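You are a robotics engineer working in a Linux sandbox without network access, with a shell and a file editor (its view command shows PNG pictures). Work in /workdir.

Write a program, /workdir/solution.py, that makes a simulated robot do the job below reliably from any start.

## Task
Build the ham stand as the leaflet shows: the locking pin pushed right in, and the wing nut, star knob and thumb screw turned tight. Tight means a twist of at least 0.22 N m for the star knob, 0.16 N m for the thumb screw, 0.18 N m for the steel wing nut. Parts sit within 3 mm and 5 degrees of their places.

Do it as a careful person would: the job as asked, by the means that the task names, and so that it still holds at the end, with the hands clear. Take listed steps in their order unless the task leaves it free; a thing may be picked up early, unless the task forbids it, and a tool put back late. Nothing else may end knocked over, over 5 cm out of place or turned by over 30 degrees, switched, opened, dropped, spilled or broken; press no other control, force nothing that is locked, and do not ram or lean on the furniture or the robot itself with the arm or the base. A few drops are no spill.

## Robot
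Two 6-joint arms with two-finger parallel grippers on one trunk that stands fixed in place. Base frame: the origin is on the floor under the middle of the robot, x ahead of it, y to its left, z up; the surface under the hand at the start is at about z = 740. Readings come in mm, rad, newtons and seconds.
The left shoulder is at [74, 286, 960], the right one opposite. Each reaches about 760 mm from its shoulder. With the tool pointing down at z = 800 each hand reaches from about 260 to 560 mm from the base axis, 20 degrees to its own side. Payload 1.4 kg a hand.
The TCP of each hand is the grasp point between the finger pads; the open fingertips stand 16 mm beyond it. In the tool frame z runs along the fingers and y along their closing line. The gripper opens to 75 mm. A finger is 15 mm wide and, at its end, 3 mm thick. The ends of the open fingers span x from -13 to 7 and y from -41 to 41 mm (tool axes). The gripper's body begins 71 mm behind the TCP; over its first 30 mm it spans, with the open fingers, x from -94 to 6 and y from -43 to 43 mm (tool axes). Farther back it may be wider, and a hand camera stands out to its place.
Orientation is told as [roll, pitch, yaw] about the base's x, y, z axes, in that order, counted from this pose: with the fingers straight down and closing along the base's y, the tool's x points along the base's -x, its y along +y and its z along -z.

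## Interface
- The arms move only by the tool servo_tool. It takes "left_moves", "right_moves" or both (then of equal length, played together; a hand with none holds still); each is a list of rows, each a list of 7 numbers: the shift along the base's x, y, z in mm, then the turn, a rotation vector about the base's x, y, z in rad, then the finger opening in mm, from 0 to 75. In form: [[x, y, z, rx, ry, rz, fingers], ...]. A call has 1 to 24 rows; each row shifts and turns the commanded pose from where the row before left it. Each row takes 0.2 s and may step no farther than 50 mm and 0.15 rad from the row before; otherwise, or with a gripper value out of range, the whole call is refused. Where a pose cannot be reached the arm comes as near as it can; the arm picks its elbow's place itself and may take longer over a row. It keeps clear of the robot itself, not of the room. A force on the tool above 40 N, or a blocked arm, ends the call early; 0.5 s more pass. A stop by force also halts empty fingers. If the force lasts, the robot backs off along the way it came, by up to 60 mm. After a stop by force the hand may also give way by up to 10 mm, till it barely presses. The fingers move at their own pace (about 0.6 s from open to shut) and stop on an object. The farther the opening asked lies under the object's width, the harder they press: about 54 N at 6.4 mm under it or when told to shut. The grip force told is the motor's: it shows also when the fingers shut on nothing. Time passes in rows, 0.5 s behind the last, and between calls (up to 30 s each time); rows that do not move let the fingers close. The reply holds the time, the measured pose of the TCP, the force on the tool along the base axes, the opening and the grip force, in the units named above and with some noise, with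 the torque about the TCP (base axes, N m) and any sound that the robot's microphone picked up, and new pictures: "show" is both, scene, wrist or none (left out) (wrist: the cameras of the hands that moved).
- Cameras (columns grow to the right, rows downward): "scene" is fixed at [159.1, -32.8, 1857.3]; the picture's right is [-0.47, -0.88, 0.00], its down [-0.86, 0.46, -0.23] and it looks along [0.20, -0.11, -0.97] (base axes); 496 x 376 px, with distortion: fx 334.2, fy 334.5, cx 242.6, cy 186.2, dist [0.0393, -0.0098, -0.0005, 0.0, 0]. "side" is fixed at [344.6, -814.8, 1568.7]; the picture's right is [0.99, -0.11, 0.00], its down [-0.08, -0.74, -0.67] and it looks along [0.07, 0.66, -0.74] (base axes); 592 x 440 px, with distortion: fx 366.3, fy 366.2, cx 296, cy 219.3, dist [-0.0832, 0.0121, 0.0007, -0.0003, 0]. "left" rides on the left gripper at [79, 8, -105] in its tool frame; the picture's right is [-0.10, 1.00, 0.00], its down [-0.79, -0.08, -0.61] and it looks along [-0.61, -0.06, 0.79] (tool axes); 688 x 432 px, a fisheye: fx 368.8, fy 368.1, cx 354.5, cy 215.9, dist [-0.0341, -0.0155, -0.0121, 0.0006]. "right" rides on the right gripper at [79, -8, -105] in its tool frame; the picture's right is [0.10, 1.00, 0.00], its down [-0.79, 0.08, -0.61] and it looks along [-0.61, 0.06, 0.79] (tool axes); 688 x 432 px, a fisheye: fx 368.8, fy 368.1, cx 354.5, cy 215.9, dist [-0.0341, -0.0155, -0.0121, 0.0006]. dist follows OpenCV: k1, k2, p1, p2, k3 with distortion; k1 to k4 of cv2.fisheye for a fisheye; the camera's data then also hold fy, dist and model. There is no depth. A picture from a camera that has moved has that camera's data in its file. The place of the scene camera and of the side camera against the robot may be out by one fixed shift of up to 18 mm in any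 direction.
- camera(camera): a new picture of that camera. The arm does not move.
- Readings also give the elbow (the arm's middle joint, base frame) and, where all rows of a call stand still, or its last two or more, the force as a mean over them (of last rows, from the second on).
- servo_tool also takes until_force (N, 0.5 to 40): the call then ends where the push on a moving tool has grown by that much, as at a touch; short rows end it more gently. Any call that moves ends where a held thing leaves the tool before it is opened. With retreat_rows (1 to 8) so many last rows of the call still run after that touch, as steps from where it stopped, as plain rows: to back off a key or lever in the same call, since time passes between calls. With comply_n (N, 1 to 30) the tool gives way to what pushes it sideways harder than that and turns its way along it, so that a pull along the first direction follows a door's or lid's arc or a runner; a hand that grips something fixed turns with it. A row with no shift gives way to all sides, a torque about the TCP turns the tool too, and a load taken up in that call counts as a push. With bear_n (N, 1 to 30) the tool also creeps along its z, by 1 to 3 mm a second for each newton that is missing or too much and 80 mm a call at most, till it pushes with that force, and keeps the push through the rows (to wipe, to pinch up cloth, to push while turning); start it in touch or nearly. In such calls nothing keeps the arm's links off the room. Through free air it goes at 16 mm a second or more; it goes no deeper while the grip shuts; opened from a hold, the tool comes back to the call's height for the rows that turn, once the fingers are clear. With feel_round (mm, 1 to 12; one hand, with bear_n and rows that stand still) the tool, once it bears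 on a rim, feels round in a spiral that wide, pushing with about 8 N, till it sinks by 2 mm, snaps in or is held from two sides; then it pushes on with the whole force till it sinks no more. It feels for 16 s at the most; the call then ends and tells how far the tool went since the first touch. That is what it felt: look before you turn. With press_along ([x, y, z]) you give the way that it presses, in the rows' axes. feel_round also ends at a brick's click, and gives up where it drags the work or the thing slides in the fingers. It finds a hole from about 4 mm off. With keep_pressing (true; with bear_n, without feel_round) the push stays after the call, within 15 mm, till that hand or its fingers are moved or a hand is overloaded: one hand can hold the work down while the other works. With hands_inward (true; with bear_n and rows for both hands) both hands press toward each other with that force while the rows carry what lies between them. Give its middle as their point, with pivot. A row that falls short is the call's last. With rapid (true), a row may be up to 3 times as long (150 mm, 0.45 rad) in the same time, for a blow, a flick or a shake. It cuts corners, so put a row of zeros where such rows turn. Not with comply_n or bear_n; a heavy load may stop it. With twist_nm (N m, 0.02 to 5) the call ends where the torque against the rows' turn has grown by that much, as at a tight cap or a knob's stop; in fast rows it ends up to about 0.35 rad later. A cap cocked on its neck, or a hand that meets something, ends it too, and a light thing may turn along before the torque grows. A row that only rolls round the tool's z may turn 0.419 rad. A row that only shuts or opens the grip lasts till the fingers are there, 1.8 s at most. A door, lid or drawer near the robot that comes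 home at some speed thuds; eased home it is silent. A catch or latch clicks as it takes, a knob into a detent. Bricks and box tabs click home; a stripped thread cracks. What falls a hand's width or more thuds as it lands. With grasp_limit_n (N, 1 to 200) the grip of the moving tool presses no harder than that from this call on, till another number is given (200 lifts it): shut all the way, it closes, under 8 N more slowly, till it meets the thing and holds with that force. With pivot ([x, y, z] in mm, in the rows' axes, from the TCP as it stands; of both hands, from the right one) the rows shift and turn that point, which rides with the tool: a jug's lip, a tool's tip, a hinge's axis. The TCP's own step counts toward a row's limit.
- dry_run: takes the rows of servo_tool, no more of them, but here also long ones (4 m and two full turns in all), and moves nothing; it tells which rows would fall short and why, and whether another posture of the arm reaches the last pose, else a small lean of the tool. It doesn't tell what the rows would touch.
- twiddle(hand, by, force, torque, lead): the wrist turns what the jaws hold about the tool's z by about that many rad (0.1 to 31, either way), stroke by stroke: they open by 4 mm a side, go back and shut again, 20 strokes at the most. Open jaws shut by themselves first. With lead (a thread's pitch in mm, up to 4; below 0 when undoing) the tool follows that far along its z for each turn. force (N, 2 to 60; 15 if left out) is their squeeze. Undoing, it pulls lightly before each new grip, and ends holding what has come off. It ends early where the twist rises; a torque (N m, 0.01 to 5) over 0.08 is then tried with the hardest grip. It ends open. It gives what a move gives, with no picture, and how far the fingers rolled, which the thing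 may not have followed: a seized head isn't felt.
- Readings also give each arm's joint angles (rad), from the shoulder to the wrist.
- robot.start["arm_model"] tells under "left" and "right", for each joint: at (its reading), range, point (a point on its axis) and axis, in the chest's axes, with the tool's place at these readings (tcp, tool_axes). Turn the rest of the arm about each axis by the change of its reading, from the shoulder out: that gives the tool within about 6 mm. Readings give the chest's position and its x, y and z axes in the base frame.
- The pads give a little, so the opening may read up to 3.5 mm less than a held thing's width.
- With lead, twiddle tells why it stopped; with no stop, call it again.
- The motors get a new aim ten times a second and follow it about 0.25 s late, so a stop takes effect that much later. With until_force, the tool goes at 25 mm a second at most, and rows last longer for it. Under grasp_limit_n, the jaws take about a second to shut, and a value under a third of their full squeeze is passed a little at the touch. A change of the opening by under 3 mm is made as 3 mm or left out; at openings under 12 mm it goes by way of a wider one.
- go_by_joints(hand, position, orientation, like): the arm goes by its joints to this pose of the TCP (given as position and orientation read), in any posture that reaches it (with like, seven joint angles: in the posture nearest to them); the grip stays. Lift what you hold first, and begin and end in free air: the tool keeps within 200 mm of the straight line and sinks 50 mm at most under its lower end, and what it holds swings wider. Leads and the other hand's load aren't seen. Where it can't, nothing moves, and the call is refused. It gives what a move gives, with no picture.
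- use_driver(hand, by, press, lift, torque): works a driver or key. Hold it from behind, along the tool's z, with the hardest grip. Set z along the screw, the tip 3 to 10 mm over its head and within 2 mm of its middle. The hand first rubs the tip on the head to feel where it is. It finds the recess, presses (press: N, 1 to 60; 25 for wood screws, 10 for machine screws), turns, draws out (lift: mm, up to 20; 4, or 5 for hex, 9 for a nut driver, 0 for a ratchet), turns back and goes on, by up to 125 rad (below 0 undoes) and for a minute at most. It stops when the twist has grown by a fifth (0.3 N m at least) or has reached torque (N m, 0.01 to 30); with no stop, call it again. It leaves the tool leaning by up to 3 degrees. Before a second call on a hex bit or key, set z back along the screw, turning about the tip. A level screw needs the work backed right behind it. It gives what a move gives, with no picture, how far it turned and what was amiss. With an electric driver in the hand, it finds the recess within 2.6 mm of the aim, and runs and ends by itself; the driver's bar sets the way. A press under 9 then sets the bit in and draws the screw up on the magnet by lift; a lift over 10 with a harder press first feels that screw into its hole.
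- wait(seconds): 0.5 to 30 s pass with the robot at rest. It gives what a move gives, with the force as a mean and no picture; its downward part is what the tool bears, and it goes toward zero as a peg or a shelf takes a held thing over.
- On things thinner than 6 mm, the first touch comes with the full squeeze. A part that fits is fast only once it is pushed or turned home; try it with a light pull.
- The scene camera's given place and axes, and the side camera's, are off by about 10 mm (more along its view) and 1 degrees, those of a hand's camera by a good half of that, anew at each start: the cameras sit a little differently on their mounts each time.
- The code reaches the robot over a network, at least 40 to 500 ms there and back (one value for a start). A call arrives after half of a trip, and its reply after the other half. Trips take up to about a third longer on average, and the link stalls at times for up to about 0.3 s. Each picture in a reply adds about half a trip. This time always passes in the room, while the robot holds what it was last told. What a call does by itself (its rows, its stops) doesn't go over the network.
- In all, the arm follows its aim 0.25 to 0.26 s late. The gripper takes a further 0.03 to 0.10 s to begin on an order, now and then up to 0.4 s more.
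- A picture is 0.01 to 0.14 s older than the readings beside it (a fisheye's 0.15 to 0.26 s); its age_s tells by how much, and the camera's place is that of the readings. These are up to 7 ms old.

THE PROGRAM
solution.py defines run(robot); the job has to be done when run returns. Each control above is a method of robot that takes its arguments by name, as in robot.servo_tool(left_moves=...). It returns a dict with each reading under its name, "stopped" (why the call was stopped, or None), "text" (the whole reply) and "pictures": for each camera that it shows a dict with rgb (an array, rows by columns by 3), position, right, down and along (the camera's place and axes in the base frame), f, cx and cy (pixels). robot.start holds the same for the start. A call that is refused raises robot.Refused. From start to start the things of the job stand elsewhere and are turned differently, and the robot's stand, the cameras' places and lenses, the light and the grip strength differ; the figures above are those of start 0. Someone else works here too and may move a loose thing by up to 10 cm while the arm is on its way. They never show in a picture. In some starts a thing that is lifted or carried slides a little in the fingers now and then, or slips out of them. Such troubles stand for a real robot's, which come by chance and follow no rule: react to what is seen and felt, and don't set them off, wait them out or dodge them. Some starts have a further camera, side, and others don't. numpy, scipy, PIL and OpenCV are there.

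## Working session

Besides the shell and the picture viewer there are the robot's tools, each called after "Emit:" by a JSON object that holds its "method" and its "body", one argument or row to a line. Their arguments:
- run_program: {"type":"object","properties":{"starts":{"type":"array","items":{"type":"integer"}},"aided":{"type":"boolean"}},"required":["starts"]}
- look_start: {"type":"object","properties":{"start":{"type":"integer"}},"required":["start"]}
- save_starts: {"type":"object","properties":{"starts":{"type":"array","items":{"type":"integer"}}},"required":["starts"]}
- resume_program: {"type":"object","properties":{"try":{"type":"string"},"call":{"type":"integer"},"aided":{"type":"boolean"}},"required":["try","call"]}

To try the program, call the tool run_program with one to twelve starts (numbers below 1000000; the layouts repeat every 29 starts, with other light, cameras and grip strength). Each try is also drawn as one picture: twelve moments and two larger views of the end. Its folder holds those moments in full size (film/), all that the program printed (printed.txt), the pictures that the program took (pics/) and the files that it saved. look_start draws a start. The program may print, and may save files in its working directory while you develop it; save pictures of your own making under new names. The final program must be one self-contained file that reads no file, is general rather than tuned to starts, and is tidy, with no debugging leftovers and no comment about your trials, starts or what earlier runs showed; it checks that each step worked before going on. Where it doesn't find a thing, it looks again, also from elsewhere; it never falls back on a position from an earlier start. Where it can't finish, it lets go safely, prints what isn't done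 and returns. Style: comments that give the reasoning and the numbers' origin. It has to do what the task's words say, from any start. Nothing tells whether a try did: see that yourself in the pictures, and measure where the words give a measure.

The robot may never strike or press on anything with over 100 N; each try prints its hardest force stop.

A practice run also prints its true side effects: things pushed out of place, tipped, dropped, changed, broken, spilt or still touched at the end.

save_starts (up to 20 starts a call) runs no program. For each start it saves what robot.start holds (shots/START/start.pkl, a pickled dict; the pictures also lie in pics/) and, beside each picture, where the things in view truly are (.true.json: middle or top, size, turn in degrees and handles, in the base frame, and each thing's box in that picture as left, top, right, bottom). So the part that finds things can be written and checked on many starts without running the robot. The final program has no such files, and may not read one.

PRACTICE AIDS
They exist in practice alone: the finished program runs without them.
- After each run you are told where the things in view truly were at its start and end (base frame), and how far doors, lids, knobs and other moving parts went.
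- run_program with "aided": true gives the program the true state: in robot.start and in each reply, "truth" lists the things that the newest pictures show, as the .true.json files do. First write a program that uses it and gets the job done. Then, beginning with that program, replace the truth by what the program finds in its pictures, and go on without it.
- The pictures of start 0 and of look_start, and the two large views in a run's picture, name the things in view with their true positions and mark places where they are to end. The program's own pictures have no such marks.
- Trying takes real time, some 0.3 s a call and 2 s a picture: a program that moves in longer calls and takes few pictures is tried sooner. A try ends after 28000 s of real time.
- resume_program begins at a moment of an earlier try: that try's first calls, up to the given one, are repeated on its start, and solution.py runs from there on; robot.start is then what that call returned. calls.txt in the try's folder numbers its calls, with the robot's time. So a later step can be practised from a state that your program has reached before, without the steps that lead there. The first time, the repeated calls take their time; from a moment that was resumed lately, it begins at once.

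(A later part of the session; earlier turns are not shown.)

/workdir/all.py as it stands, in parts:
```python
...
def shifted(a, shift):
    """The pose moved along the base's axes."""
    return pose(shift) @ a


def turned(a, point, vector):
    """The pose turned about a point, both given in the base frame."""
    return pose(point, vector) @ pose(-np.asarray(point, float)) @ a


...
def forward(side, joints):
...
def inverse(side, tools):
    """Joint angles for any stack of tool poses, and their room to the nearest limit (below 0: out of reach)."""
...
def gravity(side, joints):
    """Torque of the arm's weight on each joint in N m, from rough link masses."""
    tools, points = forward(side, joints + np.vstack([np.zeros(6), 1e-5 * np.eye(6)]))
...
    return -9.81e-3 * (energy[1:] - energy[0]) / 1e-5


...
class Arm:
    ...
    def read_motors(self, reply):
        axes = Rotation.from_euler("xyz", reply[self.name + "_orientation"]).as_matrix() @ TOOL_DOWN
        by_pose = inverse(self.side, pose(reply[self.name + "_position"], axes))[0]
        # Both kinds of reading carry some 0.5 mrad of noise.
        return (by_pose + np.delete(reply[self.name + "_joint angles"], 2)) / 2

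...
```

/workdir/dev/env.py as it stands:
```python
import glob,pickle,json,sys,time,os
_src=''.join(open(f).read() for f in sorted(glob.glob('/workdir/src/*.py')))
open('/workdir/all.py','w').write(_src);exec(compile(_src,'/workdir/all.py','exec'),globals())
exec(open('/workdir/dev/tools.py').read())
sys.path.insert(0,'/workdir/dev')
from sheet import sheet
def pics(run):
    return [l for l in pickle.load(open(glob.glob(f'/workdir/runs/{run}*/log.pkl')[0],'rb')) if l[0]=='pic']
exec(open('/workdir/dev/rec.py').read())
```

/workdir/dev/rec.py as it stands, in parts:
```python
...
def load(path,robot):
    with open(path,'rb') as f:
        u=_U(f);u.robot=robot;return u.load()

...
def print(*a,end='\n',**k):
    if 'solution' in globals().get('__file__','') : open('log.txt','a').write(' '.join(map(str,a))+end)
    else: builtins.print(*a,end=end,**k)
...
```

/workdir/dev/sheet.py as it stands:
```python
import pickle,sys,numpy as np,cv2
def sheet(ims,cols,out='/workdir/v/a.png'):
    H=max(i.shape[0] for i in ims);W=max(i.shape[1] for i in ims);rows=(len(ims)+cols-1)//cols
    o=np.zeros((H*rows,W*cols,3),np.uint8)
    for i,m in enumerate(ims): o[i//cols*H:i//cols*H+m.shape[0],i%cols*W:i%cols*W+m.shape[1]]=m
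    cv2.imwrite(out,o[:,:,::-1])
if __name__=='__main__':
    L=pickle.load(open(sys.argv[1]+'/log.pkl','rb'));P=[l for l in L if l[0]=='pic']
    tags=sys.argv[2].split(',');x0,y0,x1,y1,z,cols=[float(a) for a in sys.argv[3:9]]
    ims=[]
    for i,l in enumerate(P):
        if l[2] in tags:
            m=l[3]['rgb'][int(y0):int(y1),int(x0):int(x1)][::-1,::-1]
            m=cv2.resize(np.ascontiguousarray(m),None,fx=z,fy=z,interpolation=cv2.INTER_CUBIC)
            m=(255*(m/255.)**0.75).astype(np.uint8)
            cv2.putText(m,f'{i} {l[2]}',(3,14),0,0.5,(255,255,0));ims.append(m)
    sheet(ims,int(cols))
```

Emit:
{"method": "run_program", "body": {
  "starts": [5,13,6,20],
  "aided": true
}}

```text
start 5: the program ran to its end; ended at 197 s after 56 calls; force stops 0; side effects: none; picture: runs/019_start5/film.png
truly, at the start (base frame, mm): stand board middle [485.0, -23.0, 772.0], turned -89.0 degrees; spiked rest middle [386.0, 291.0, 765.0], turned -92.0 degrees; upright middle [320.0, 187.0, 832.0], turned 106.0 degrees; locking pin middle [363.0, -138.0, 751.0], turned 174.0 degrees; wooden arm middle [510.0, -329.0, 750.0], turned 177.0 degrees; hoof ring middle [533.0, 356.0, 818.0], turned -85.0 degrees; steel wing nut middle [334.0, -4.0, 747.0], turned -168.0 degrees; star knob middle [385.0, -298.0, 751.0], turned 74.0 degrees; thumb screw middle [629.0, 115.0, 748.0], turned 134.0 degrees; pine holder middle [532.0, 361.0, 762.0], turned -85.0 degrees
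truly, at the end (base frame, mm): stand board middle [485.0, -23.0, 772.0], turned -89.0 degrees; spiked rest middle [375.0, 388.0, 765.0], turned -91.0 degrees; upright middle [320.0, 187.0, 832.0], turned 106.0 degrees; locking pin middle [363.0, -138.0, 751.0], turned 174.0 degrees; wooden arm middle [510.0, -329.0, 750.0], turned 177.0 degrees; hoof ring middle [533.0, 356.0, 818.0], turned -85.0 degrees; steel wing nut middle [334.0, -4.0, 747.0], turned -168.0 degrees; star knob middle [385.0, -298.0, 751.0], turned 74.0 degrees; thumb screw middle [629.0, 115.0, 748.0], turned 134.0 degrees; pine holder middle [532.0, 361.0, 762.0], turned -85.0 degrees
EXC <run_path>.Trouble: the spiked rest is not where it was

start 13: the program ran to its end; ended at 398 s after 194 calls; force stops 0; side effects: none; picture: runs/019_start13/film.png
truly, at the start (base frame, mm): stand board middle [483.0, -39.0, 772.0], turned -101.0 degrees; spiked rest middle [366.0, 333.0, 765.0], turned 14.0 degrees; upright middle [740.0, 240.0, 832.0], turned -100.0 degrees; locking pin middle [304.0, -95.0, 751.0], turned 5.0 degrees; wooden arm middle [466.0, -438.0, 750.0], turned -175.0 degrees; hoof ring middle [541.0, 321.0, 818.0], turned -93.0 degrees; steel wing nut middle [312.0, -11.0, 747.0], turned -110.0 degrees; star knob middle [422.0, -320.0, 751.0], turned -101.0 degrees; thumb screw middle [532.0, 200.0, 748.0], turned 82.0 degrees; pine holder middle [541.0, 326.0, 762.0], turned -93.0 degrees
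truly, at the end (base frame, mm): stand board middle [483.0, -39.0, 772.0], turned -101.0 degrees; spiked rest middle [522.0, 69.0, 799.0], turned -101.0 degrees; upright middle [456.0, -185.0, 857.0], turned -101.0 degrees; locking pin middle [304.0, -95.0, 751.0], turned 5.0 degrees; wooden arm middle [464.0, -144.0, 927.0], turned -100.0 degrees; hoof ring middle [541.0, 321.0, 818.0], turned -93.0 degrees; steel wing nut middle [312.0, -11.0, 747.0], turned -110.0 degrees; star knob middle [422.0, -320.0, 751.0], turned -101.0 degrees; thumb screw middle [532.0, 200.0, 748.0], turned 82.0 degrees; pine holder middle [541.0, 326.0, 762.0], turned -93.0 degrees
EXC <run_path>.Trouble: the left arm finds no free way

start 6: the program ran to its end; ended at 212 s after 60 calls; force stops 0; side effects: none; picture: runs/019_start6/film.png
truly, at the start (base frame, mm): stand board middle [410.0, 30.0, 772.0], turned -90.0 degrees; spiked rest middle [314.0, 441.0, 765.0], turned 81.0 degrees; upright middle [621.0, 469.0, 832.0], turned 17.0 degrees; locking pin middle [261.0, -294.0, 751.0], turned -97.0 degrees; wooden arm middle [461.0, -279.0, 750.0], turned 116.0 degrees; hoof ring middle [512.0, 350.0, 818.0], turned -101.0 degrees; steel wing nut middle [282.0, 225.0, 747.0], turned -131.0 degrees; star knob middle [375.0, -304.0, 751.0], turned -77.0 degrees; thumb screw middle [380.0, 298.0, 748.0], turned 157.0 degrees; pine holder middle [513.0, 355.0, 762.0], turned -101.0 degrees
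truly, at the end (base frame, mm): stand board middle [410.0, 30.0, 772.0], turned -90.0 degrees; spiked rest middle [264.0, 376.0, 765.0], turned 76.0 degrees; upright middle [621.0, 469.0, 832.0], turned 17.0 degrees; locking pin middle [261.0, -294.0, 751.0], turned -97.0 degrees; wooden arm middle [461.0, -279.0, 750.0], turned 116.0 degrees; hoof ring middle [512.0, 350.0, 818.0], turned -101.0 degrees; steel wing nut middle [282.0, 225.0, 747.0], turned -131.0 degrees; star knob middle [375.0, -304.0, 751.0], turned -77.0 degrees; thumb screw middle [380.0, 298.0, 748.0], turned 157.0 degrees; pine holder middle [513.0, 355.0, 762.0], turned -101.0 degrees
EXC <run_path>.Trouble: the spiked rest is not where it was

start 20: the program ran to its end; ended at 499 s after 199 calls; force stops 0; side effects: none; picture: runs/019_start20/film.png
truly, at the start (base frame, mm): stand board middle [474.0, -22.0, 772.0], turned -99.0 degrees; spiked rest middle [353.0, 296.0, 765.0], turned 143.0 degrees; upright middle [622.0, 102.0, 832.0], turned -94.0 degrees; locking pin middle [304.0, -347.0, 751.0], turned 87.0 degrees; wooden arm middle [463.0, -449.0, 750.0], turned 123.0 degrees; hoof ring middle [510.0, 363.0, 818.0], turned -100.0 degrees; steel wing nut middle [291.0, 99.0, 747.0], turned -57.0 degrees; star knob middle [370.0, -406.0, 751.0], turned -103.0 degrees; thumb screw middle [628.0, 201.0, 748.0], turned 12.0 degrees; pine holder middle [510.0, 368.0, 762.0], turned -100.0 degrees
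truly, at the end (base frame, mm): stand board middle [474.0, -22.0, 772.0], turned -99.0 degrees; spiked rest middle [518.0, 92.0, 789.0], turned -100.0 degrees; upright middle [449.0, -170.0, 856.0], turned -99.0 degrees; locking pin middle [304.0, -347.0, 751.0], turned 87.0 degrees; wooden arm middle [470.0, -34.0, 772.0], turned 81.0 degrees; hoof ring middle [510.0, 363.0, 818.0], turned -100.0 degrees; steel wing nut middle [291.0, 99.0, 747.0], turned -57.0 degrees; star knob middle [370.0, -406.0, 751.0], turned -103.0 degrees; thumb screw middle [628.0, 201.0, 748.0], turned 12.0 degrees; pine holder middle [510.0, 368.0, 762.0], turned -100.0 degrees
EXC <run_path>.Trouble: the left arm finds no free way
```

```bash
cd /workdir/runs; for d in 019*; do echo "#### $d"; cat $d/log.txt | tail -n +2 | cut -c1-260; done
```

```text
#### 019_start13
== ck survey call 52
== ck resthover call 66
err [-0.6  0.2 -0.6  0.2  0.1  0.1]
in 12 [ 3.3  0.  15.5] [0.2 0.  1. ] in 5 [ 7.3 -2.9 15.5] [-0.3  1.2  1.3] in -3 [11.7 -5.4 14.5] [-0.6  0.5  2.2] end [12.5 -5.5 16.9 -1.8 -3.8 -0.2] spiked rest in board [-112.1   10.8   66. ] yaw 0 tilt 4 foot [776.0, 836.0]
free [ 0.  0.  0.  0. -0.  0.] spiked rest in board [-113.5   17.7   59. ] yaw 0 tilt 14 foot [755.0, 842.0]
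== ck 0 call 96
== ck ighthover call 115
err [ 1.5 -0.9  0.6 -0.2 -0.8 -0. ]
in 29 [ 1.4 -1.9 36.6] [-3.6  4.5  1.2] in 22 [ 3.8 -0.3 21.4] [ 0.5 -0.1  1.7] in -3 [ 3.7  0.1 -3.5] [ 1.2 -1.4  1. ] end [ 3.3 -0.9 -3.7 -0.4 -0.8  0.1] upright in board [149.6   0.6 117. ] yaw 1 tilt 1 foot [765.0, 950.0]
free [ 0.6 -0.2 -0.   0.1  1.   0.1] upright in board [150.6   0.8 116. ] yaw 0 tilt 0 foot [764.0, 949.0]
== ck 2 call 143
== ck  armhover call 162
err [-1.9 -0.7 -0.4 -0.1  0.5  0. ]
in 13.5 [ 0.2  0.5 15.5] [ 3.6 -0.6  0.7] in 6.5 [ 1.9 -0.2 13.1] [3.4 0.8 5.4] in -3 [ 2.2  2.3 12.1] [ 1.  -0.5  8.8] end [ 1.9  2.2 12.1  0.5 -1.1 -0.1] wooden arm in board [110.4   3.1 203. ] yaw 0 tilt 1 foot [933.0, 954.0]
free [ 0.  0.  0.  0. -0.  0.] wooden arm in board [106.7   1.4 187. ] yaw 1 tilt 13 foot [902.0, 953.0]
== ck 4 call 192
n(0) for a,t in tables.items()})
  File "solution.py", line 1579, in fetch
    self.take(arm, thing, grasp)
    ~~~~~~~~~^^^^^^^^^^^^^^^^^^^
  File "solution.py", line 1530, in take
    self.go(arm, thing.pose @ grasp.tool @ BACK, grasp.opening)
    ~~~~~~~^^^^^^^^^^^^^^^^^^^^^^^^^^^^^^^^^^^^^^^^^^^^^^^^^^^^
  File "solution.py", line 1507, in go
    self.bench.travel(arm, joints, opening)
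    ~~~~~~~~~~~~~~~~~^^^^^^^^^^^^^^^^^^^^^^
  File "solution.py", line 1082, in travel
    corners = self.route(arm, goal, max(arm.opening, opening or 0))
  File "solution.py", line 1073, in route
    raise Trouble(f"the {arm.name} arm finds no free way")
<run_path>.Trouble: the left arm finds no free way

calls 195 pics 0 real 278 robot 188 clock 398.4
#### 019_start20
== ck survey call 58
== ck resthover call 72
err [ 1.4 -0.8 -0.4 -0.   0.1 -0. ]
in 12 [ 1.6 -0.9 18. ] [ 2.3 -0.7  4.6] in 5 [ 1.8 -1.  17.7] [1.9 0.8 6.2] in -3 [ 1.2 -2.5 15.7] [ 2.1  0.3 10.7] end [ 1.  -2.9 17.1 -1.2  0.1  0.1] spiked rest in board [-113.7    2.2   65. ] yaw 0 tilt 1 foot [779.0, 832.0]
free [ 0.  0.  0. -0.  0.  0.] spiked rest in board [-116.8    8.8   60. ] yaw -1 tilt 16 foot [754.0, 845.0]
== ck 0 call 102
== ck ighthover call 119
err [ 0.1 -2.1  1.7 -0.3  0.2 -0.2]
in 29 [ 0.9 -0.1 30.8] [ 0.9 -0.6 -0.1] in 22 [ 1.1 -0.4 25.3] [ 1.1 -1.2  0.3] in -3 [ 1.3 -0.6 10.2] [-0.4  1.7  3.6] end [ 1.5 -0.3  9.5 -0.1 -1.2 -0.3] upright in board [150.4  -3.5 129. ] yaw 0 tilt 2 foot [776.0, 962.0]
free [ 0.3  0.1  0.2  0.1  0.7 -0.1] upright in board [150.1  -1.5 116. ] yaw 0 tilt 0 foot [764.0, 949.0]
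== ck 2 call 147
== ck  armhover call 168
err [-0.3  0.2 -0.8 -0.1  0.3  0. ]
in 13.5 [-0.6 -0.9 14.3] [ 3.5  1.7 -0.4] in 6.5 [ 0.8  1.4 12.3] [1.4 0.  7.6] in -3 [ 2.5  0.4 11.2] [ 0.1  0.5 10.9] end [ 2.2  1.3 12.9  0.7 -1.6 -0.7] wooden arm in board [112.1   1.6 203. ] yaw -1 tilt 1 foot [933.0, 954.0]
free [ 0.  0. -0.  0.  0.  0.] wooden arm in board [12.5 -2.1 32. ] yaw -180 tilt 3 foot [758.0, 786.0]
== ck 4 call 197
n(0) for a,t in tables.items()})
  File "solution.py", line 1579, in fetch
    self.take(arm, thing, grasp)
    ~~~~~~~~~^^^^^^^^^^^^^^^^^^^
  File "solution.py", line 1530, in take
    self.go(arm, thing.pose @ grasp.tool @ BACK, grasp.opening)
    ~~~~~~~^^^^^^^^^^^^^^^^^^^^^^^^^^^^^^^^^^^^^^^^^^^^^^^^^^^^
  File "solution.py", line 1507, in go
    self.bench.travel(arm, joints, opening)
    ~~~~~~~~~~~~~~~~~^^^^^^^^^^^^^^^^^^^^^^
  File "solution.py", line 1082, in travel
    corners = self.route(arm, goal, max(arm.opening, opening or 0))
  File "solution.py", line 1073, in route
    raise Trouble(f"the {arm.name} arm finds no free way")
<run_path>.Trouble: the left arm finds no free way

calls 200 pics 0 real 317 robot 222 clock 499.1
#### 019_start5
== ck survey call 54
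Traceback (most recent call last):
  File "solution.py", line 1724, in run
    try: f(robot)
         ~^^^^^^^
  File "solution.py", line 1750, in run
    fit_part(H,JOINTS[k],robot);check(H,str(k))
    ~~~~~~~~^^^^^^^^^^^^^^^^^^^
  File "solution.py", line 1733, in fit_part
    arm=H.fetch(thing,{a:t.min(0) for a,t in tables.items()})
  File "solution.py", line 1579, in fetch
    self.take(arm, thing, grasp)
    ~~~~~~~~~^^^^^^^^^^^^^^^^^^^
  File "solution.py", line 1533, in take
    raise Trouble(f"the {thing.kind.name} is not where it was")
<run_path>.Trouble: the spiked rest is not where it was

calls 57 pics 0 real 154 robot 70 clock 196.5
#### 019_start6
== ck survey call 57
Traceback (most recent call last):
  File "solution.py", line 1724, in run
    try: f(robot)
         ~^^^^^^^
  File "solution.py", line 1750, in run
    fit_part(H,JOINTS[k],robot);check(H,str(k))
    ~~~~~~~~^^^^^^^^^^^^^^^^^^^
  File "solution.py", line 1733, in fit_part
    arm=H.fetch(thing,{a:t.min(0) for a,t in tables.items()})
  File "solution.py", line 1579, in fetch
    self.take(arm, thing, grasp)
    ~~~~~~~~~^^^^^^^^^^^^^^^^^^^
  File "solution.py", line 1533, in take
    raise Trouble(f"the {thing.kind.name} is not where it was")
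<run_path>.Trouble: the spiked rest is not where it was

calls 61 pics 0 real 158 robot 75 clock 212.3
```

```bash
cd /workdir/dev && cat > r1.py <<'EOF'
from env import *
run,tag,n=sys.argv[1],sys.argv[2],int(sys.argv[3])
log=pickle.load(open(f'/workdir/runs/{run}/rec.pkl','rb'));H=load(f'/workdir/runs/{run}/ck_{tag}.pkl',None);c=H.ckcall
arm=[a for a in H.bench.arms if a.held][0];cmd=arm.command.copy();T=forward(arm.side,cmd)[0];prev=arm.motors
N=pickle.load(open(f'/workdir/runs/{run}/notes.pkl','rb'))
print('q',arm.motors,'fric',1000*(arm.FRICTION+arm.LOAD_FRICTION*abs(gravity(arm.side,arm.motors))),'drag',1000*arm.drag.ravel())
np.set_printoptions(precision=1)
for i in range(c+1,c+n):
    name,kw,r=log[i];rows=kw[arm.name+'_moves']
    for row in rows: T=shifted(turned(T,T[:3,3],row[3:6]),row[:3])
    q=inverse(arm.side,T)[0];m=arm.read_motors(r)
    print(i,len(rows),'dq',1000*(m-prev),'lag',1000*(q-m),'dx',forward(arm.side,m)[0][:3,3]-forward(arm.side,prev)[0][:3,3],*[x[4].split(':')[1] for x in N if x[0]==i]);prev=m
EOF
python r1.py 019_start13 ighthover 22; python r1.py 019_start20 resthover 25
```

```text
q [1.068 0.908 1.04  0.319 2.304 0.485] fric [ 6.5   30.355 19.382 16.068 15.501 14.   ] drag [  0.252   0.689  -5.512 -13.449  -3.216   8.337  -1.229  -5.685 -12.978   5.662  -4.069  -5.17 ]
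116 1 dq [-0.3  0.6  1.4  1.7 -0.7 -0.3] lag [ -0.2  -3.1 -10.7  -5.6  -3.    1.9] dx [-0.2  0.6 -1.2] ight 0.60/92/1 d0.6/2.0 oard 0.00/0/0 d0.0/0.0
117 3 dq [-19.   11.9 -14.1  23.9 -23.6  22.3] lag [ -4.7  22.5 -34.7   6.1 -11.2   8.3] dx [ 6.3  4.7 -6.4]
118 4 dq [  6.9  -0.1 -21.8 -12.2   3.8  -0.5] lag [  6.7 -31.5 -20.8 -40.5  20.5  -6.2] dx [ 0.1 -7.7 10.4]
119 3 dq [  0.1  -0.2   6.7 -12.6   2.6   1.8] lag [  7.5 -32.2  13.3 -34.3  24.   -0.7] dx [ 0.6 -0.4 -0.6]
120 3 dq [ 1.9  0.5 -0.1 27.3  3.4  0.1] lag [  6.4 -33.4  18.6  -9.   24.7  -8.4] dx [-2.9  3.7 -3.8]
121 3 dq [ -7.1  -2.7  15.2 -23.7   1.4  -2.6] lag [ -4.9 -31.9   8.7 -37.2  24.5  -7.7] dx [ 4.1  2.1 -0.9]
122 1 dq [ 1.6  2.3 -0.2 -2.2 -1.   0.5] lag [ -0.4  -7.1  -5.8 -17.9   8.4  -0.4] dx [-0.7 -1.  -1.1]
123 1 dq [ 1.4 -0.3  0.7 -0.8 -0.4 -0.5] lag [ -0.3  -4.5  -6.7 -19.2   7.8   0.6] dx [-0.7 -0.6 -0.1] ight 0.58/90/0 d0.2/0.5 oard 0.00/0/0 d0.0/0.0
124 3 dq [ -4.9  10.6  -7.4   1.1 -11.5   2.7] lag [ -4.9  21.5 -28.6   6.5  -4.8  11.8] dx [ 1.8 -0.5 -4.3]
125 3 dq [ 2.7 -2.3 -5.2  9.8 14.9  4.9] lag [ -1.6 -30.3 -28.4   4.   19.4  10. ] dx [-0.4  1.1  2.9]
126 3 dq [  0.9   1.7  -4.  -13.1  -7.2   2.9] lag [  0.3  21.6 -25.3 -27.8  -9.7 -11.5] dx [ 0.4 -3.9  1.9]
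127 3 dq [ 1.1 -0.1  5.7  6.7 -4.3 -2.9] lag [  0.1 -30.1   7.8  11.4  -7.6 -12.1] dx [-2.   1.1 -3.4]
128 3 dq [ 0.   0.2 -4.1 14.1  1.2 -7.6] lag [  1.2  -4.5 -25.    1.9  24.7  -5.7] dx [-0.6  1.8 -0.4]
129 1 dq [ 0.5  0.8 -1.4  1.5  1.1  1.3] lag [  0.7  -5.1  -7.  -14.6   7.2   0.4] dx [-0.2 -0.1 -0.1]
130 1 dq [ 0.3  0.2 -0.5  0.4  0.2  1.2] lag [  0.9  -4.5  -7.9 -13.5   8.2   0.5] dx [-0.1 -0.1 -0. ] ight 0.58/92/0 d0.1/0.7 oard 0.00/0/0 d0.0/0.0
131 3 dq [  5.   -4.   18.5 -32.4  16.4  -1.3] lag [  5.4 -34.   24.  -48.9  17.6  -8.8] dx [-0.1 -1.3  0.7]
132 3 dq [ -7.   -6.6  17.8 -25.5  -5.1  -4.7] lag [ -6.6 -30.   18.2 -35.5 -13.3  -5.7] dx [3.5 1.5 0.3]
133 3 dq [-0.2  1.9  0.9  0.3 -1.9  1.5] lag [ -7.4  22.4 -27.   12.5 -15.4  12.2] dx [-0.2  0.1 -1.7]
134 1 dq [ 1.8  0.3 -2.9  3.   1.7  0.7] lag [ -2.8  -4.4  -1.4 -15.1  -0.5   2.3] dx [-0.7 -0.6  0.6]
135 1 dq [ 1.6 -0.4  1.9 -2.9  0.1 -1.2] lag [-2.5 -3.8 -6.1 -9.2  1.   4.1] dx [-0.7 -0.6 -0.1] ight 0.57/91/0 d0.1/0.6 oard 0.00/0/0 d0.0/0.0
136 7 dq [ -4.5   7.1 -14.9  15.7  -5.7   7.2] lag [ -8.8  29.4 -15.8   4.5 -19.4  13.8] dx [ 1.7  0.6 -1. ]
q [0.42  0.96  1.064 1.191 1.678 1.807] fric [ 6.5   28.429 16.316 11.503 12.471 14.   ] drag [-1.855  0.492 -1.558 -1.321 -0.742 -0.643 -4.53  -3.068 -0.389  2.408 -1.031 -3.208]
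73 1 dq [-1.1 -1.2 -0.1 -1.2 -0.8  1.3] lag [-2.1 -0.1 -0.9  1.7 -0.1 -3.2] dx [0.7 0.2 0.6] rest 0.46/330/1 d0.6/0.1 oard 0.89/96/5 d1.9/0.4
74 3 dq [  1.8  -2.5  26.9 -43.1 -13.5  -0.9] lag [  3.  -28.2   7.7  -9.5 -11.4 -16.7] dx [ 1.2 -4.  -5.2]
75 3 dq [-0.4  1.6 -1.4  7.1  4.7 -2.4] lag [  4.2  -3.  -27.6  12.7  15.3 -15.9] dx [-1.1  1.6 -0.5]
76 3 dq [  0.4  -0.8  -5.1 -11.7   7.    5.5] lag [  4.9  -0.6 -29.   -2.4  11.2   8. ] dx [ 4.7 -1.   1.4]
77 3 dq [ 3.  -1.4 -6.1 13.  -6.7 -6.7] lag [  2.7 -27.9 -25.2  11.7 -14.8 -14.9] dx [-2.4 -1.8  2.3]
78 3 dq [-10.   17.5  -0.4   2.4  -8.3   3.3] lag [ -7.5  10.   12.5 -12.   -9.    9.8] dx [-1.1  4.2 -7.7]
79 1 dq [ 0.  -1.1 -0.5  0.5  1.1 -1.5] lag [-2.2 -7.9 -6.1 -0.3  0.  -1.2] dx [0.2 0.1 0.6]
80 1 dq [ 0.1 -0.2  0.1  1.1 -0.   0.1] lag [-2.3 -8.8 -6.8 -0.9  1.1 -2.8] dx [-0.3  0.   0.1] rest 0.47/330/0 d0.1/0.1 oard 0.86/99/2 d0.8/0.1
81 3 dq [  5.3  -3.4  16.9 -23.2   7.2   0.9] lag [  7.3 -35.1   7.6 -13.   18.6  12.4] dx [ 0.3 -1.6 -2.8]
82 3 dq [  7.1  -0.1 -10.8  -2.1  12.1   4.6] lag [  3.3 -38.1 -19.8 -12.7  11.6  10. ] dx [ 2.9 -2.8  2.3]
83 3 dq [-11.3  -5.1  22.2 -16.8 -12.2  -4.3] lag [ -5.9 -36.   -5.8   3.8  -9.4 -15.1] dx [-0.3  3.7 -2.8]
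84 3 dq [  6.4   4.  -10.2  17.9   4.8   0.1] lag [  6.   11.2 -30.1  13.5  14.6  -2.4] dx [-2.8 -1.2  0.6]
85 3 dq [  0.4  -2.2 -10.6   6.2   3.4  -0.4] lag [  6.9 -36.9 -24.4   7.5  12.6  -2. ] dx [ 2.  -0.5  3.5]
86 1 dq [-1.5 -0.6  2.2 -3.8 -1.2 -0.1] lag [  2.  -12.1 -16.2   7.2   2.9  -2.3] dx [ 0.5  0.3 -0.2]
87 1 dq [-1.3 -0.2  0.3 -0.1 -0.   0.7] lag [  1.8 -12.6 -14.3   3.5   1.7  -3. ] dx [0.3 0.6 0. ] rest 0.47/330/0 d0.2/0.1 oard 0.88/97/1 d0.9/0.2
88 3 dq [  6.8   2.4   7.3 -14.8  -5.1   8.5] lag [ 4.8 13.5 -3.5  1.2 -9.5  5.6] dx [-0.6 -4.2 -2.8]
89 3 dq [ -8.8  -0.1  -0.1   1.2   1.6 -10.3] lag [ -5.7  15.2 -26.7  13.4   0.1 -12.9] dx [1.4 4.2 0. ]
90 3 dq [ 1.2  0.4 -0.6  0.9 -0.2  3.8] lag [ -1.5  16.6 -27.1  15.9   1.9   9.1] dx [-0.2 -0.5 -0.1]
91 3 dq [2.7 0.7 0.4 5.8 2.4 0. ] lag [ -3.   17.3 -28.   12.8  -0.7  10.5] dx [-1.9 -0.1 -0.5]
92 3 dq [  0.7   8.7 -14.2  -0.2  -0.4  -0.1] lag [ -0.9   9.5 -14.7  -3.    2.1  12.1] dx [ 2.6 -1.6 -0.5]
93 1 dq [ 0.4 -1.   0.2  0.1  0.  -0.6] lag [ -0.7 -12.   -9.5   5.    1.7   0.3] dx [-0.1 -0.2  0.4]
94 1 dq [ 0.1  1.  -2.   2.  -0.2  0.2] lag [ -0.3 -14.   -7.3   3.1   1.9  -0.5] dx [-0.1 -0.1  0. ] rest 0.46/329/0 d0.0/0.1 oard 0.83/103/2 d0.9/0.2
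95 6 dq [ 0.2  0.2  6.1 -8.6  1.4  0.1] lag [ -0.5  11.2  23.1 -26.3  13.7  -0.4] dx [ 0.2  0.  -1.6]
96 9 dq [-0.7  0.1  0.7 -1.1 -0.9 -0.8] lag [  0.5  21.   33.  -45.3  14.6   0.4] dx [ 0.1  0.1 -0.2]
```

```bash
cd /workdir; ls; ls src dev; wc -l src/*.py; cat src/e_arm.py
```

```text
__pycache__
all.py
dev
old
pics
runs
shots
solution.py
src
start0
v
dev:
base0.py
build.sh
c1.pkl
c1.py
c2.py
cal008.pkl
cal009.pkl
ck.py
ed.py
env.py
f1.py
f2.py
f3.py
f4.py
fake.py
h1.py
k0.py
k1.py
k2.py
k3.py
k4.py
m1.py
m2.py
m3.py
mount008.pkl
p1.py
p2.py
pfit.py
pm.py
r1.py
rec.py
s1.py
sheet.py
show.py
t1.py
t10.py
t11.py
t12.py
t13.py
t2.py
t3.py
t4.py
t5.py
t6.py
t7.py
t8.py
t9.py
tools.py

src:
a_geometry.py
b_parts.py
c_vision.py
d_belief.py
e_arm.py
f_bench.py
g_search.py
h_plans.py
i_hands.py
  229 src/a_geometry.py
  211 src/b_parts.py
  154 src/c_vision.py
   81 src/d_belief.py
  246 src/e_arm.py
  171 src/f_bench.py
  253 src/g_search.py
  146 src/h_plans.py
  115 src/i_hands.py
 1606 total


# ------------------------------------------------------------------ the arms
# Link lengths and joint ranges are those of robot.start["arm_model"]. The
# third of the seven joint readings never moves and is left out.

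LOWER = np.array([-2.583, -1.535, 0.035, -1.535, 0.035, -2.059])
UPPER = np.array([3.019, 2.059, 3.054, 1.535, 3.106, 2.059])
TOOL_DOWN = np.diag([-1.0, 1.0, -1.0])
UPPER_ARM, FOREARM, FOREARM_BEND = 264.0, np.hypot(245, 60), np.arctan2(60, 245)
WRIST_DROP, WRIST_IN_TOOL = 74.0, np.array([-44, 0, -166.3])
OPEN = 75.0


def about_axis(axis, angle):
    return Rotation.from_rotvec(np.reshape(angle, (-1, 1)) * axis).as_matrix().reshape(*np.shape(angle), 3, 3)


def forward(side, joints):
    """Tool poses, and the shoulder, elbow, two wrist points and wrist motor, for any stack of joint angles."""
    q1, q2, q3, q4, q5, q6 = np.moveaxis(joints, -1, 0)
    yaw, fore, hand = -side * q1, q2 + q3 - np.pi / 2 - FOREARM_BEND, q2 + q3 + q4 - np.pi
    out = np.cumsum([20 + 0 * q1, UPPER_ARM * np.sin(q2), FOREARM * np.cos(fore),
                     -WRIST_DROP * np.sin(hand), 72 * np.cos(hand)], axis=0)
    up = np.cumsum([960 + 0 * q1, UPPER_ARM * np.cos(q2), -FOREARM * np.sin(fore),
                    -WRIST_DROP * np.cos(hand), -72 * np.sin(hand)], axis=0)
    points = np.moveaxis(np.stack([60 + out * np.cos(yaw), 300 * side + out * np.sin(yaw), up], axis=-1), 0, -2)
    tools = np.zeros((*np.shape(q1), 4, 4))
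    tools[..., :3, :3] = (about_axis(Z, yaw) @ about_axis(Y, hand) @ about_axis(X, side * (q5 - np.pi / 2))
                          @ about_axis(Z, side * q6) @ TOOL_DOWN)
    tools[..., :3, 3] = points[..., 3, :] - tools[..., :3, :3] @ WRIST_IN_TOOL
    tools[..., 3, 3] = 1
    return tools, points


def inverse(side, tools):
    """Joint angles for any stack of tool poses, and their room to the nearest limit (below 0: out of reach)."""
    wrist = tools[..., :3, 3] + tools[..., :3, :3] @ WRIST_IN_TOOL - (60, 300 * side, 960)
    yaw = np.arctan2(wrist[..., 1], wrist[..., 0])
    cos, sin = np.cos(yaw)[..., None], np.sin(yaw)[..., None]
    x, y, z = np.moveaxis(tools[..., :3, :3] @ TOOL_DOWN, -2, 0)
    x, y = cos * x + sin * y, cos * y - sin * x
    hand = np.arctan2(x[..., 2], z[..., 2])
    out = np.hypot(wrist[..., 0], wrist[..., 1]) - 20 + WRIST_DROP * np.sin(hand)
    up = wrist[..., 2] + WRIST_DROP * np.cos(hand)
    fold = (out ** 2 + up ** 2 - UPPER_ARM ** 2 - FOREARM ** 2) / (2 * UPPER_ARM * FOREARM)
    elbow = np.arccos(fold.clip(-1, 1))
    q2 = np.arctan2(out, up) - np.arctan2(FOREARM * np.sin(elbow), UPPER_ARM + FOREARM * np.cos(elbow))
    q3 = elbow + FOREARM_BEND
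    joints = np.stack([-side * yaw, q2, q3, wrap(hand + np.pi - q2 - q3),
                       np.pi / 2 - side * np.arcsin(y[..., 2].clip(-1, 1)),
                       side * np.arctan2(y[..., 0], y[..., 1])], axis=-1)
    # A nearly straight elbow, a wrist folded by 80 degrees and a wrist over the shoulder count as limits too.
    return joints, np.min([np.minimum(joints - LOWER, UPPER - joints).min(axis=-1), 2 * (0.95 - fold),
                           1.4 - abs(joints[..., 4] - np.pi / 2), wrist[..., 0] / 200 - 0.1], axis=0)


def jacobian(side, joints):
    """The tool's twist in its own axes for a turn of each joint."""
    tools = forward(side, joints + np.vstack([np.zeros(6), 1e-5 * np.eye(6)]))[0]
    change = inv(tools[0]) @ tools[1:] / 1e-5
    return np.vstack([change[:, :3, 3].T, change[:, 2, 1], change[:, 0, 2], change[:, 1, 0]])


def gravity(side, joints):
    """Torque of the arm's weight on each joint in N m, from rough link masses."""
    tools, points = forward(side, joints + np.vstack([np.zeros(6), 1e-5 * np.eye(6)]))
    energy = points[..., 2] @ [0, 1.25, 0.7, 0.6, 0] + 0.7 * apply(tools, [(-40, 0, -90)])[:, 0, 2]
    return -9.81e-3 * (energy[1:] - energy[0]) / 1e-5


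def tool_pose(place, yaw=0.0, pitch=0.0):
    """The fingers point down, then lean forward by pitch; then all turns about the vertical."""
    return pose(place, rot(yaw * Z) @ rot(-pitch * Y) @ TOOL_DOWN)


class Arm:
    """One arm, steered by the true angles of its links.

    A link stands off its motor by a zero error, by the gear's play and by
    sag; these are learnt from pictures. A motor stands off its command by
    friction; that is learnt from the readings.
    """

    # Half the play and the friction lag (at no load, and per N m) in rad, from slow test moves.
    PLAY = np.array([3.1, 1.5, 0.5, 2.2, 5.2, 8.5]) / 1000
    FRICTION = np.array([6.5, 4, 4, 11, 12, 14]) / 1000
    LOAD_FRICTION = np.array([0, 2.1, 2.6, 5, 16, 0]) / 1000
    # What the model leaves unexplained; it changes as a joint moves.
    WOBBLE = np.array([1.5, 1.5, 2, 3, 4, 4]) / 1000

    def __init__(self, robot, belief, name):
        self.robot, self.belief, self.name = robot, belief, name
        self.side = side = 1 if name == "left" else -1
        self.errors = np.concatenate([np.zeros(6), self.PLAY, np.zeros(12)])
        self.slot = belief.join(self, np.concatenate([
            [0.03] * 6, 0.4 * self.PLAY + 0.0005, [1e-6, 0.001, 0.002, 0.01, 0.01, 1e-6], self.WOBBLE]))
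        # The camera's place as told; its true mount is off by some mm, most along its view.
        along = unit(np.array([-0.6094, -0.0599 * side, 0.7906]))
        down = unit(np.cross(along, [-0.0978 * side, 0.9952, 0]))
        self.told_mount = pose((79, 7.85 * side, -104.85), np.column_stack([np.cross(down, along), down, along]))
        self.camera = Frame(belief, self, self.told_mount, [3.5, 3.5, 7, 0.008, 0.008, 0.008])
        self.slack = np.zeros(6)        # where each link is within its play, -1 to 1
        self.drag = np.zeros((2, 6))    # lag beyond the friction model, going down and up
        self.held, self.grip, self.order = None, None, OPEN
        self.motors = self.command = self.read_motors(robot.start)
        self.read(robot.start)

    # -- where it is

    def read_motors(self, reply):
        axes = Rotation.from_euler("xyz", reply[self.name + "_orientation"]).as_matrix() @ TOOL_DOWN
        by_pose = inverse(self.side, pose(reply[self.name + "_position"], axes))[0]
        # Both kinds of reading carry some 0.5 mrad of noise.
        return (by_pose + np.delete(reply[self.name + "_joint angles"], 2)) / 2

    def read(self, reply):
        self.opening, self.squeeze = reply[self.name + "_opening"], reply[self.name + "_gripper_force"]
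        self.force = np.array(reply[self.name + "_ft_force"])
        self.track(self.read_motors(reply))

    def track(self, motors):
        """Takes up a move of the motors: the play first, then the links follow."""
        step, self.motors = motors - self.motors, motors
        self.slack = (self.slack - step / self.errors[6:12].clip(0.0005)).clip(-1, 1)
        self.shake(np.exp(-abs(step) / 0.4))

    def shake(self, keep=np.zeros(6)):
        wobble = slice(self.slot.stop - 6, self.slot.stop)
        self.belief.fade(wobble, keep, np.diag(self.WOBBLE ** 2 * (1 - keep ** 2)))
        self.errors[-6:] *= keep

    def features(self, motors, slack):
        return np.hstack([np.eye(6), np.diag(slack), np.diag(gravity(self.side, motors)), np.eye(6)])

    @property
    def joints(self):
        return self.motors + self.features(self.motors, self.slack) @ self.errors

    @property
    def pose(self):
        return forward(self.side, self.joints)[0]

    def slopes(self):
        out = np.zeros((6, len(self.belief.covariance)))
        out[:, self.slot] = jacobian(self.side, self.joints) @ self.features(self.motors, self.slack)
        return out

    def correct(self, step):
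        self.errors += step

    def solve(self, tools):
        """Link angles for tool poses, and the room that they leave the motors."""
        joints, room = inverse(self.side, tools)
        motors = joints - self.errors[:6]
        return joints, np.minimum(room, np.minimum(motors - LOWER, UPPER - motors).min(axis=-1))

    # -- moving it

    def lag(self, motors, way):
        """How far the command must lead motors that go this way (-1, 1; 0 leaves them at ease)."""
        friction = self.FRICTION + self.LOAD_FRICTION * abs(gravity(self.side, motors))
        return way * friction + (self.drag[0] * (1 - way) + self.drag[1] * (1 + way)) / 2

    def send(self, commands, opening=None, **options):
        """Plays motor commands, a row each unless the step is too long. Returns why it stopped, if it did."""
        self.order = self.order if opening is None else opening
        steps = [self.command]
        for command in commands:
            command = command.clip(LOWER + 0.003, UPPER - 0.003)
            distance, angle = apart(*forward(self.side, np.array([steps[-1], command]))[0])
            count = int(max(distance / 42, angle / 0.125, abs(command - steps[-1]).max() / 0.125)) + 1
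            steps += list(np.linspace(steps[-1], command, count + 1)[1:])
        for first in range(0, len(steps) - 1, 24):
            part = np.array(steps[first:first + 25])
            tools = forward(self.side, part)[0]
            rows = [[*(b[:3, 3] - a[:3, 3]), *rotvec(b[:3, :3] @ a[:3, :3].T), self.order]
                    for a, b in zip(tools, tools[1:])]
            reply = self.robot.servo_tool(**{self.name + "_moves": np.array(rows).tolist()}, **options)
            if not reply["stopped"]:
                for command in part[1:-1]:  # the way the motors took decides where the play lies
                    low, high = (command - self.lag(command, way) for way in (1, -1))
                    if ((self.motors < low - 0.02) | (self.motors > high + 0.02)).any():
                        self.track(self.motors.clip(low - 0.02, high + 0.02))
            self.read(reply)
            self.command, self.reply = part[-1], reply
            if reply["stopped"]:
                self.command = self.motors
                return reply["stopped"]
        return None

    def commands(self, path):
        """Motor commands that take the links through these angles, and the way each motor goes last."""
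        out, way, here = [], np.zeros(6), self.joints
        motors, slack = self.motors, self.slack
        for joints in path:
            moving = abs(joints - here) > 0.0003
            turn = np.where(moving, np.sign(joints - here), way)
            slack = np.where(moving, -turn, slack)
            if (turn != way).any() and not out:  # take up the friction first, so that all joints start together
                out.append(motors + self.lag(motors, turn))
            way, here = turn, np.where(moving, joints, here)
            motors = np.where(moving, joints - self.features(motors, slack) @ self.errors, motors)
            motors = np.where(moving, joints - self.features(motors, slack) @ self.errors, motors)
            out.append(motors + self.lag(motors, way))
        return out, way, motors

    def follow(self, path, opening=None, free=True, **options):
        """Moves along link angles. In free air the lag that remains is friction, and is learnt."""
        start = self.motors
        commands, way, _ = self.commands(path)
        stopped = self.send(commands + commands[-1:], opening, **options)
        if free and not stopped:
            extra = self.command - self.motors - self.lag(self.motors, way)
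            extra = np.where((way * (self.motors - start) > 0.002) | (way * extra > 0), extra.clip(-0.015, 0.015), 0)
            self.drag += extra * np.array([np.where(way < 0, 0.8, 0.2), np.where(way > 0, 0.8, 0.2)]) * abs(way)
        return stopped

    def relax(self, opening=None, **options):
        """Sets the command where the motors are, so that they neither press nor creep."""
        return self.send([self.motors + self.lag(self.motors, np.zeros(6))], opening, **options)

    def clasp(self, opening, **options):
        """Works the fingers with the arm at rest."""
        self.send([self.command] * 2, opening, **options)

    def line(self, goal, step=8.0):
        """Link angles along the straight line to a tool pose."""
        start = self.pose
        distance, angle = apart(start, goal)
        count = int(max(distance / step, angle * 150 / step)) + 1
        return self.solve(np.array([between(start, goal, k / count) for k in range(1, count + 1)]))[0]

    def settle(self, goal, within=0.5, point=(0, 0, 0)):
        """Brings the tool to a pose near by, till a point of it is within so many mm."""
        for _ in range(5):
            miss = inv(goal) @ self.pose
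            if norm(apply(miss, point) - point) < within and norm(rotvec(miss)) < 0.012 * within:
                break
            if self.follow(self.line(goal)):
                break
        self.relax()

    def look(self):
        self.relax(show="wrist")
        return View(self.reply["pictures"][self.name])
```

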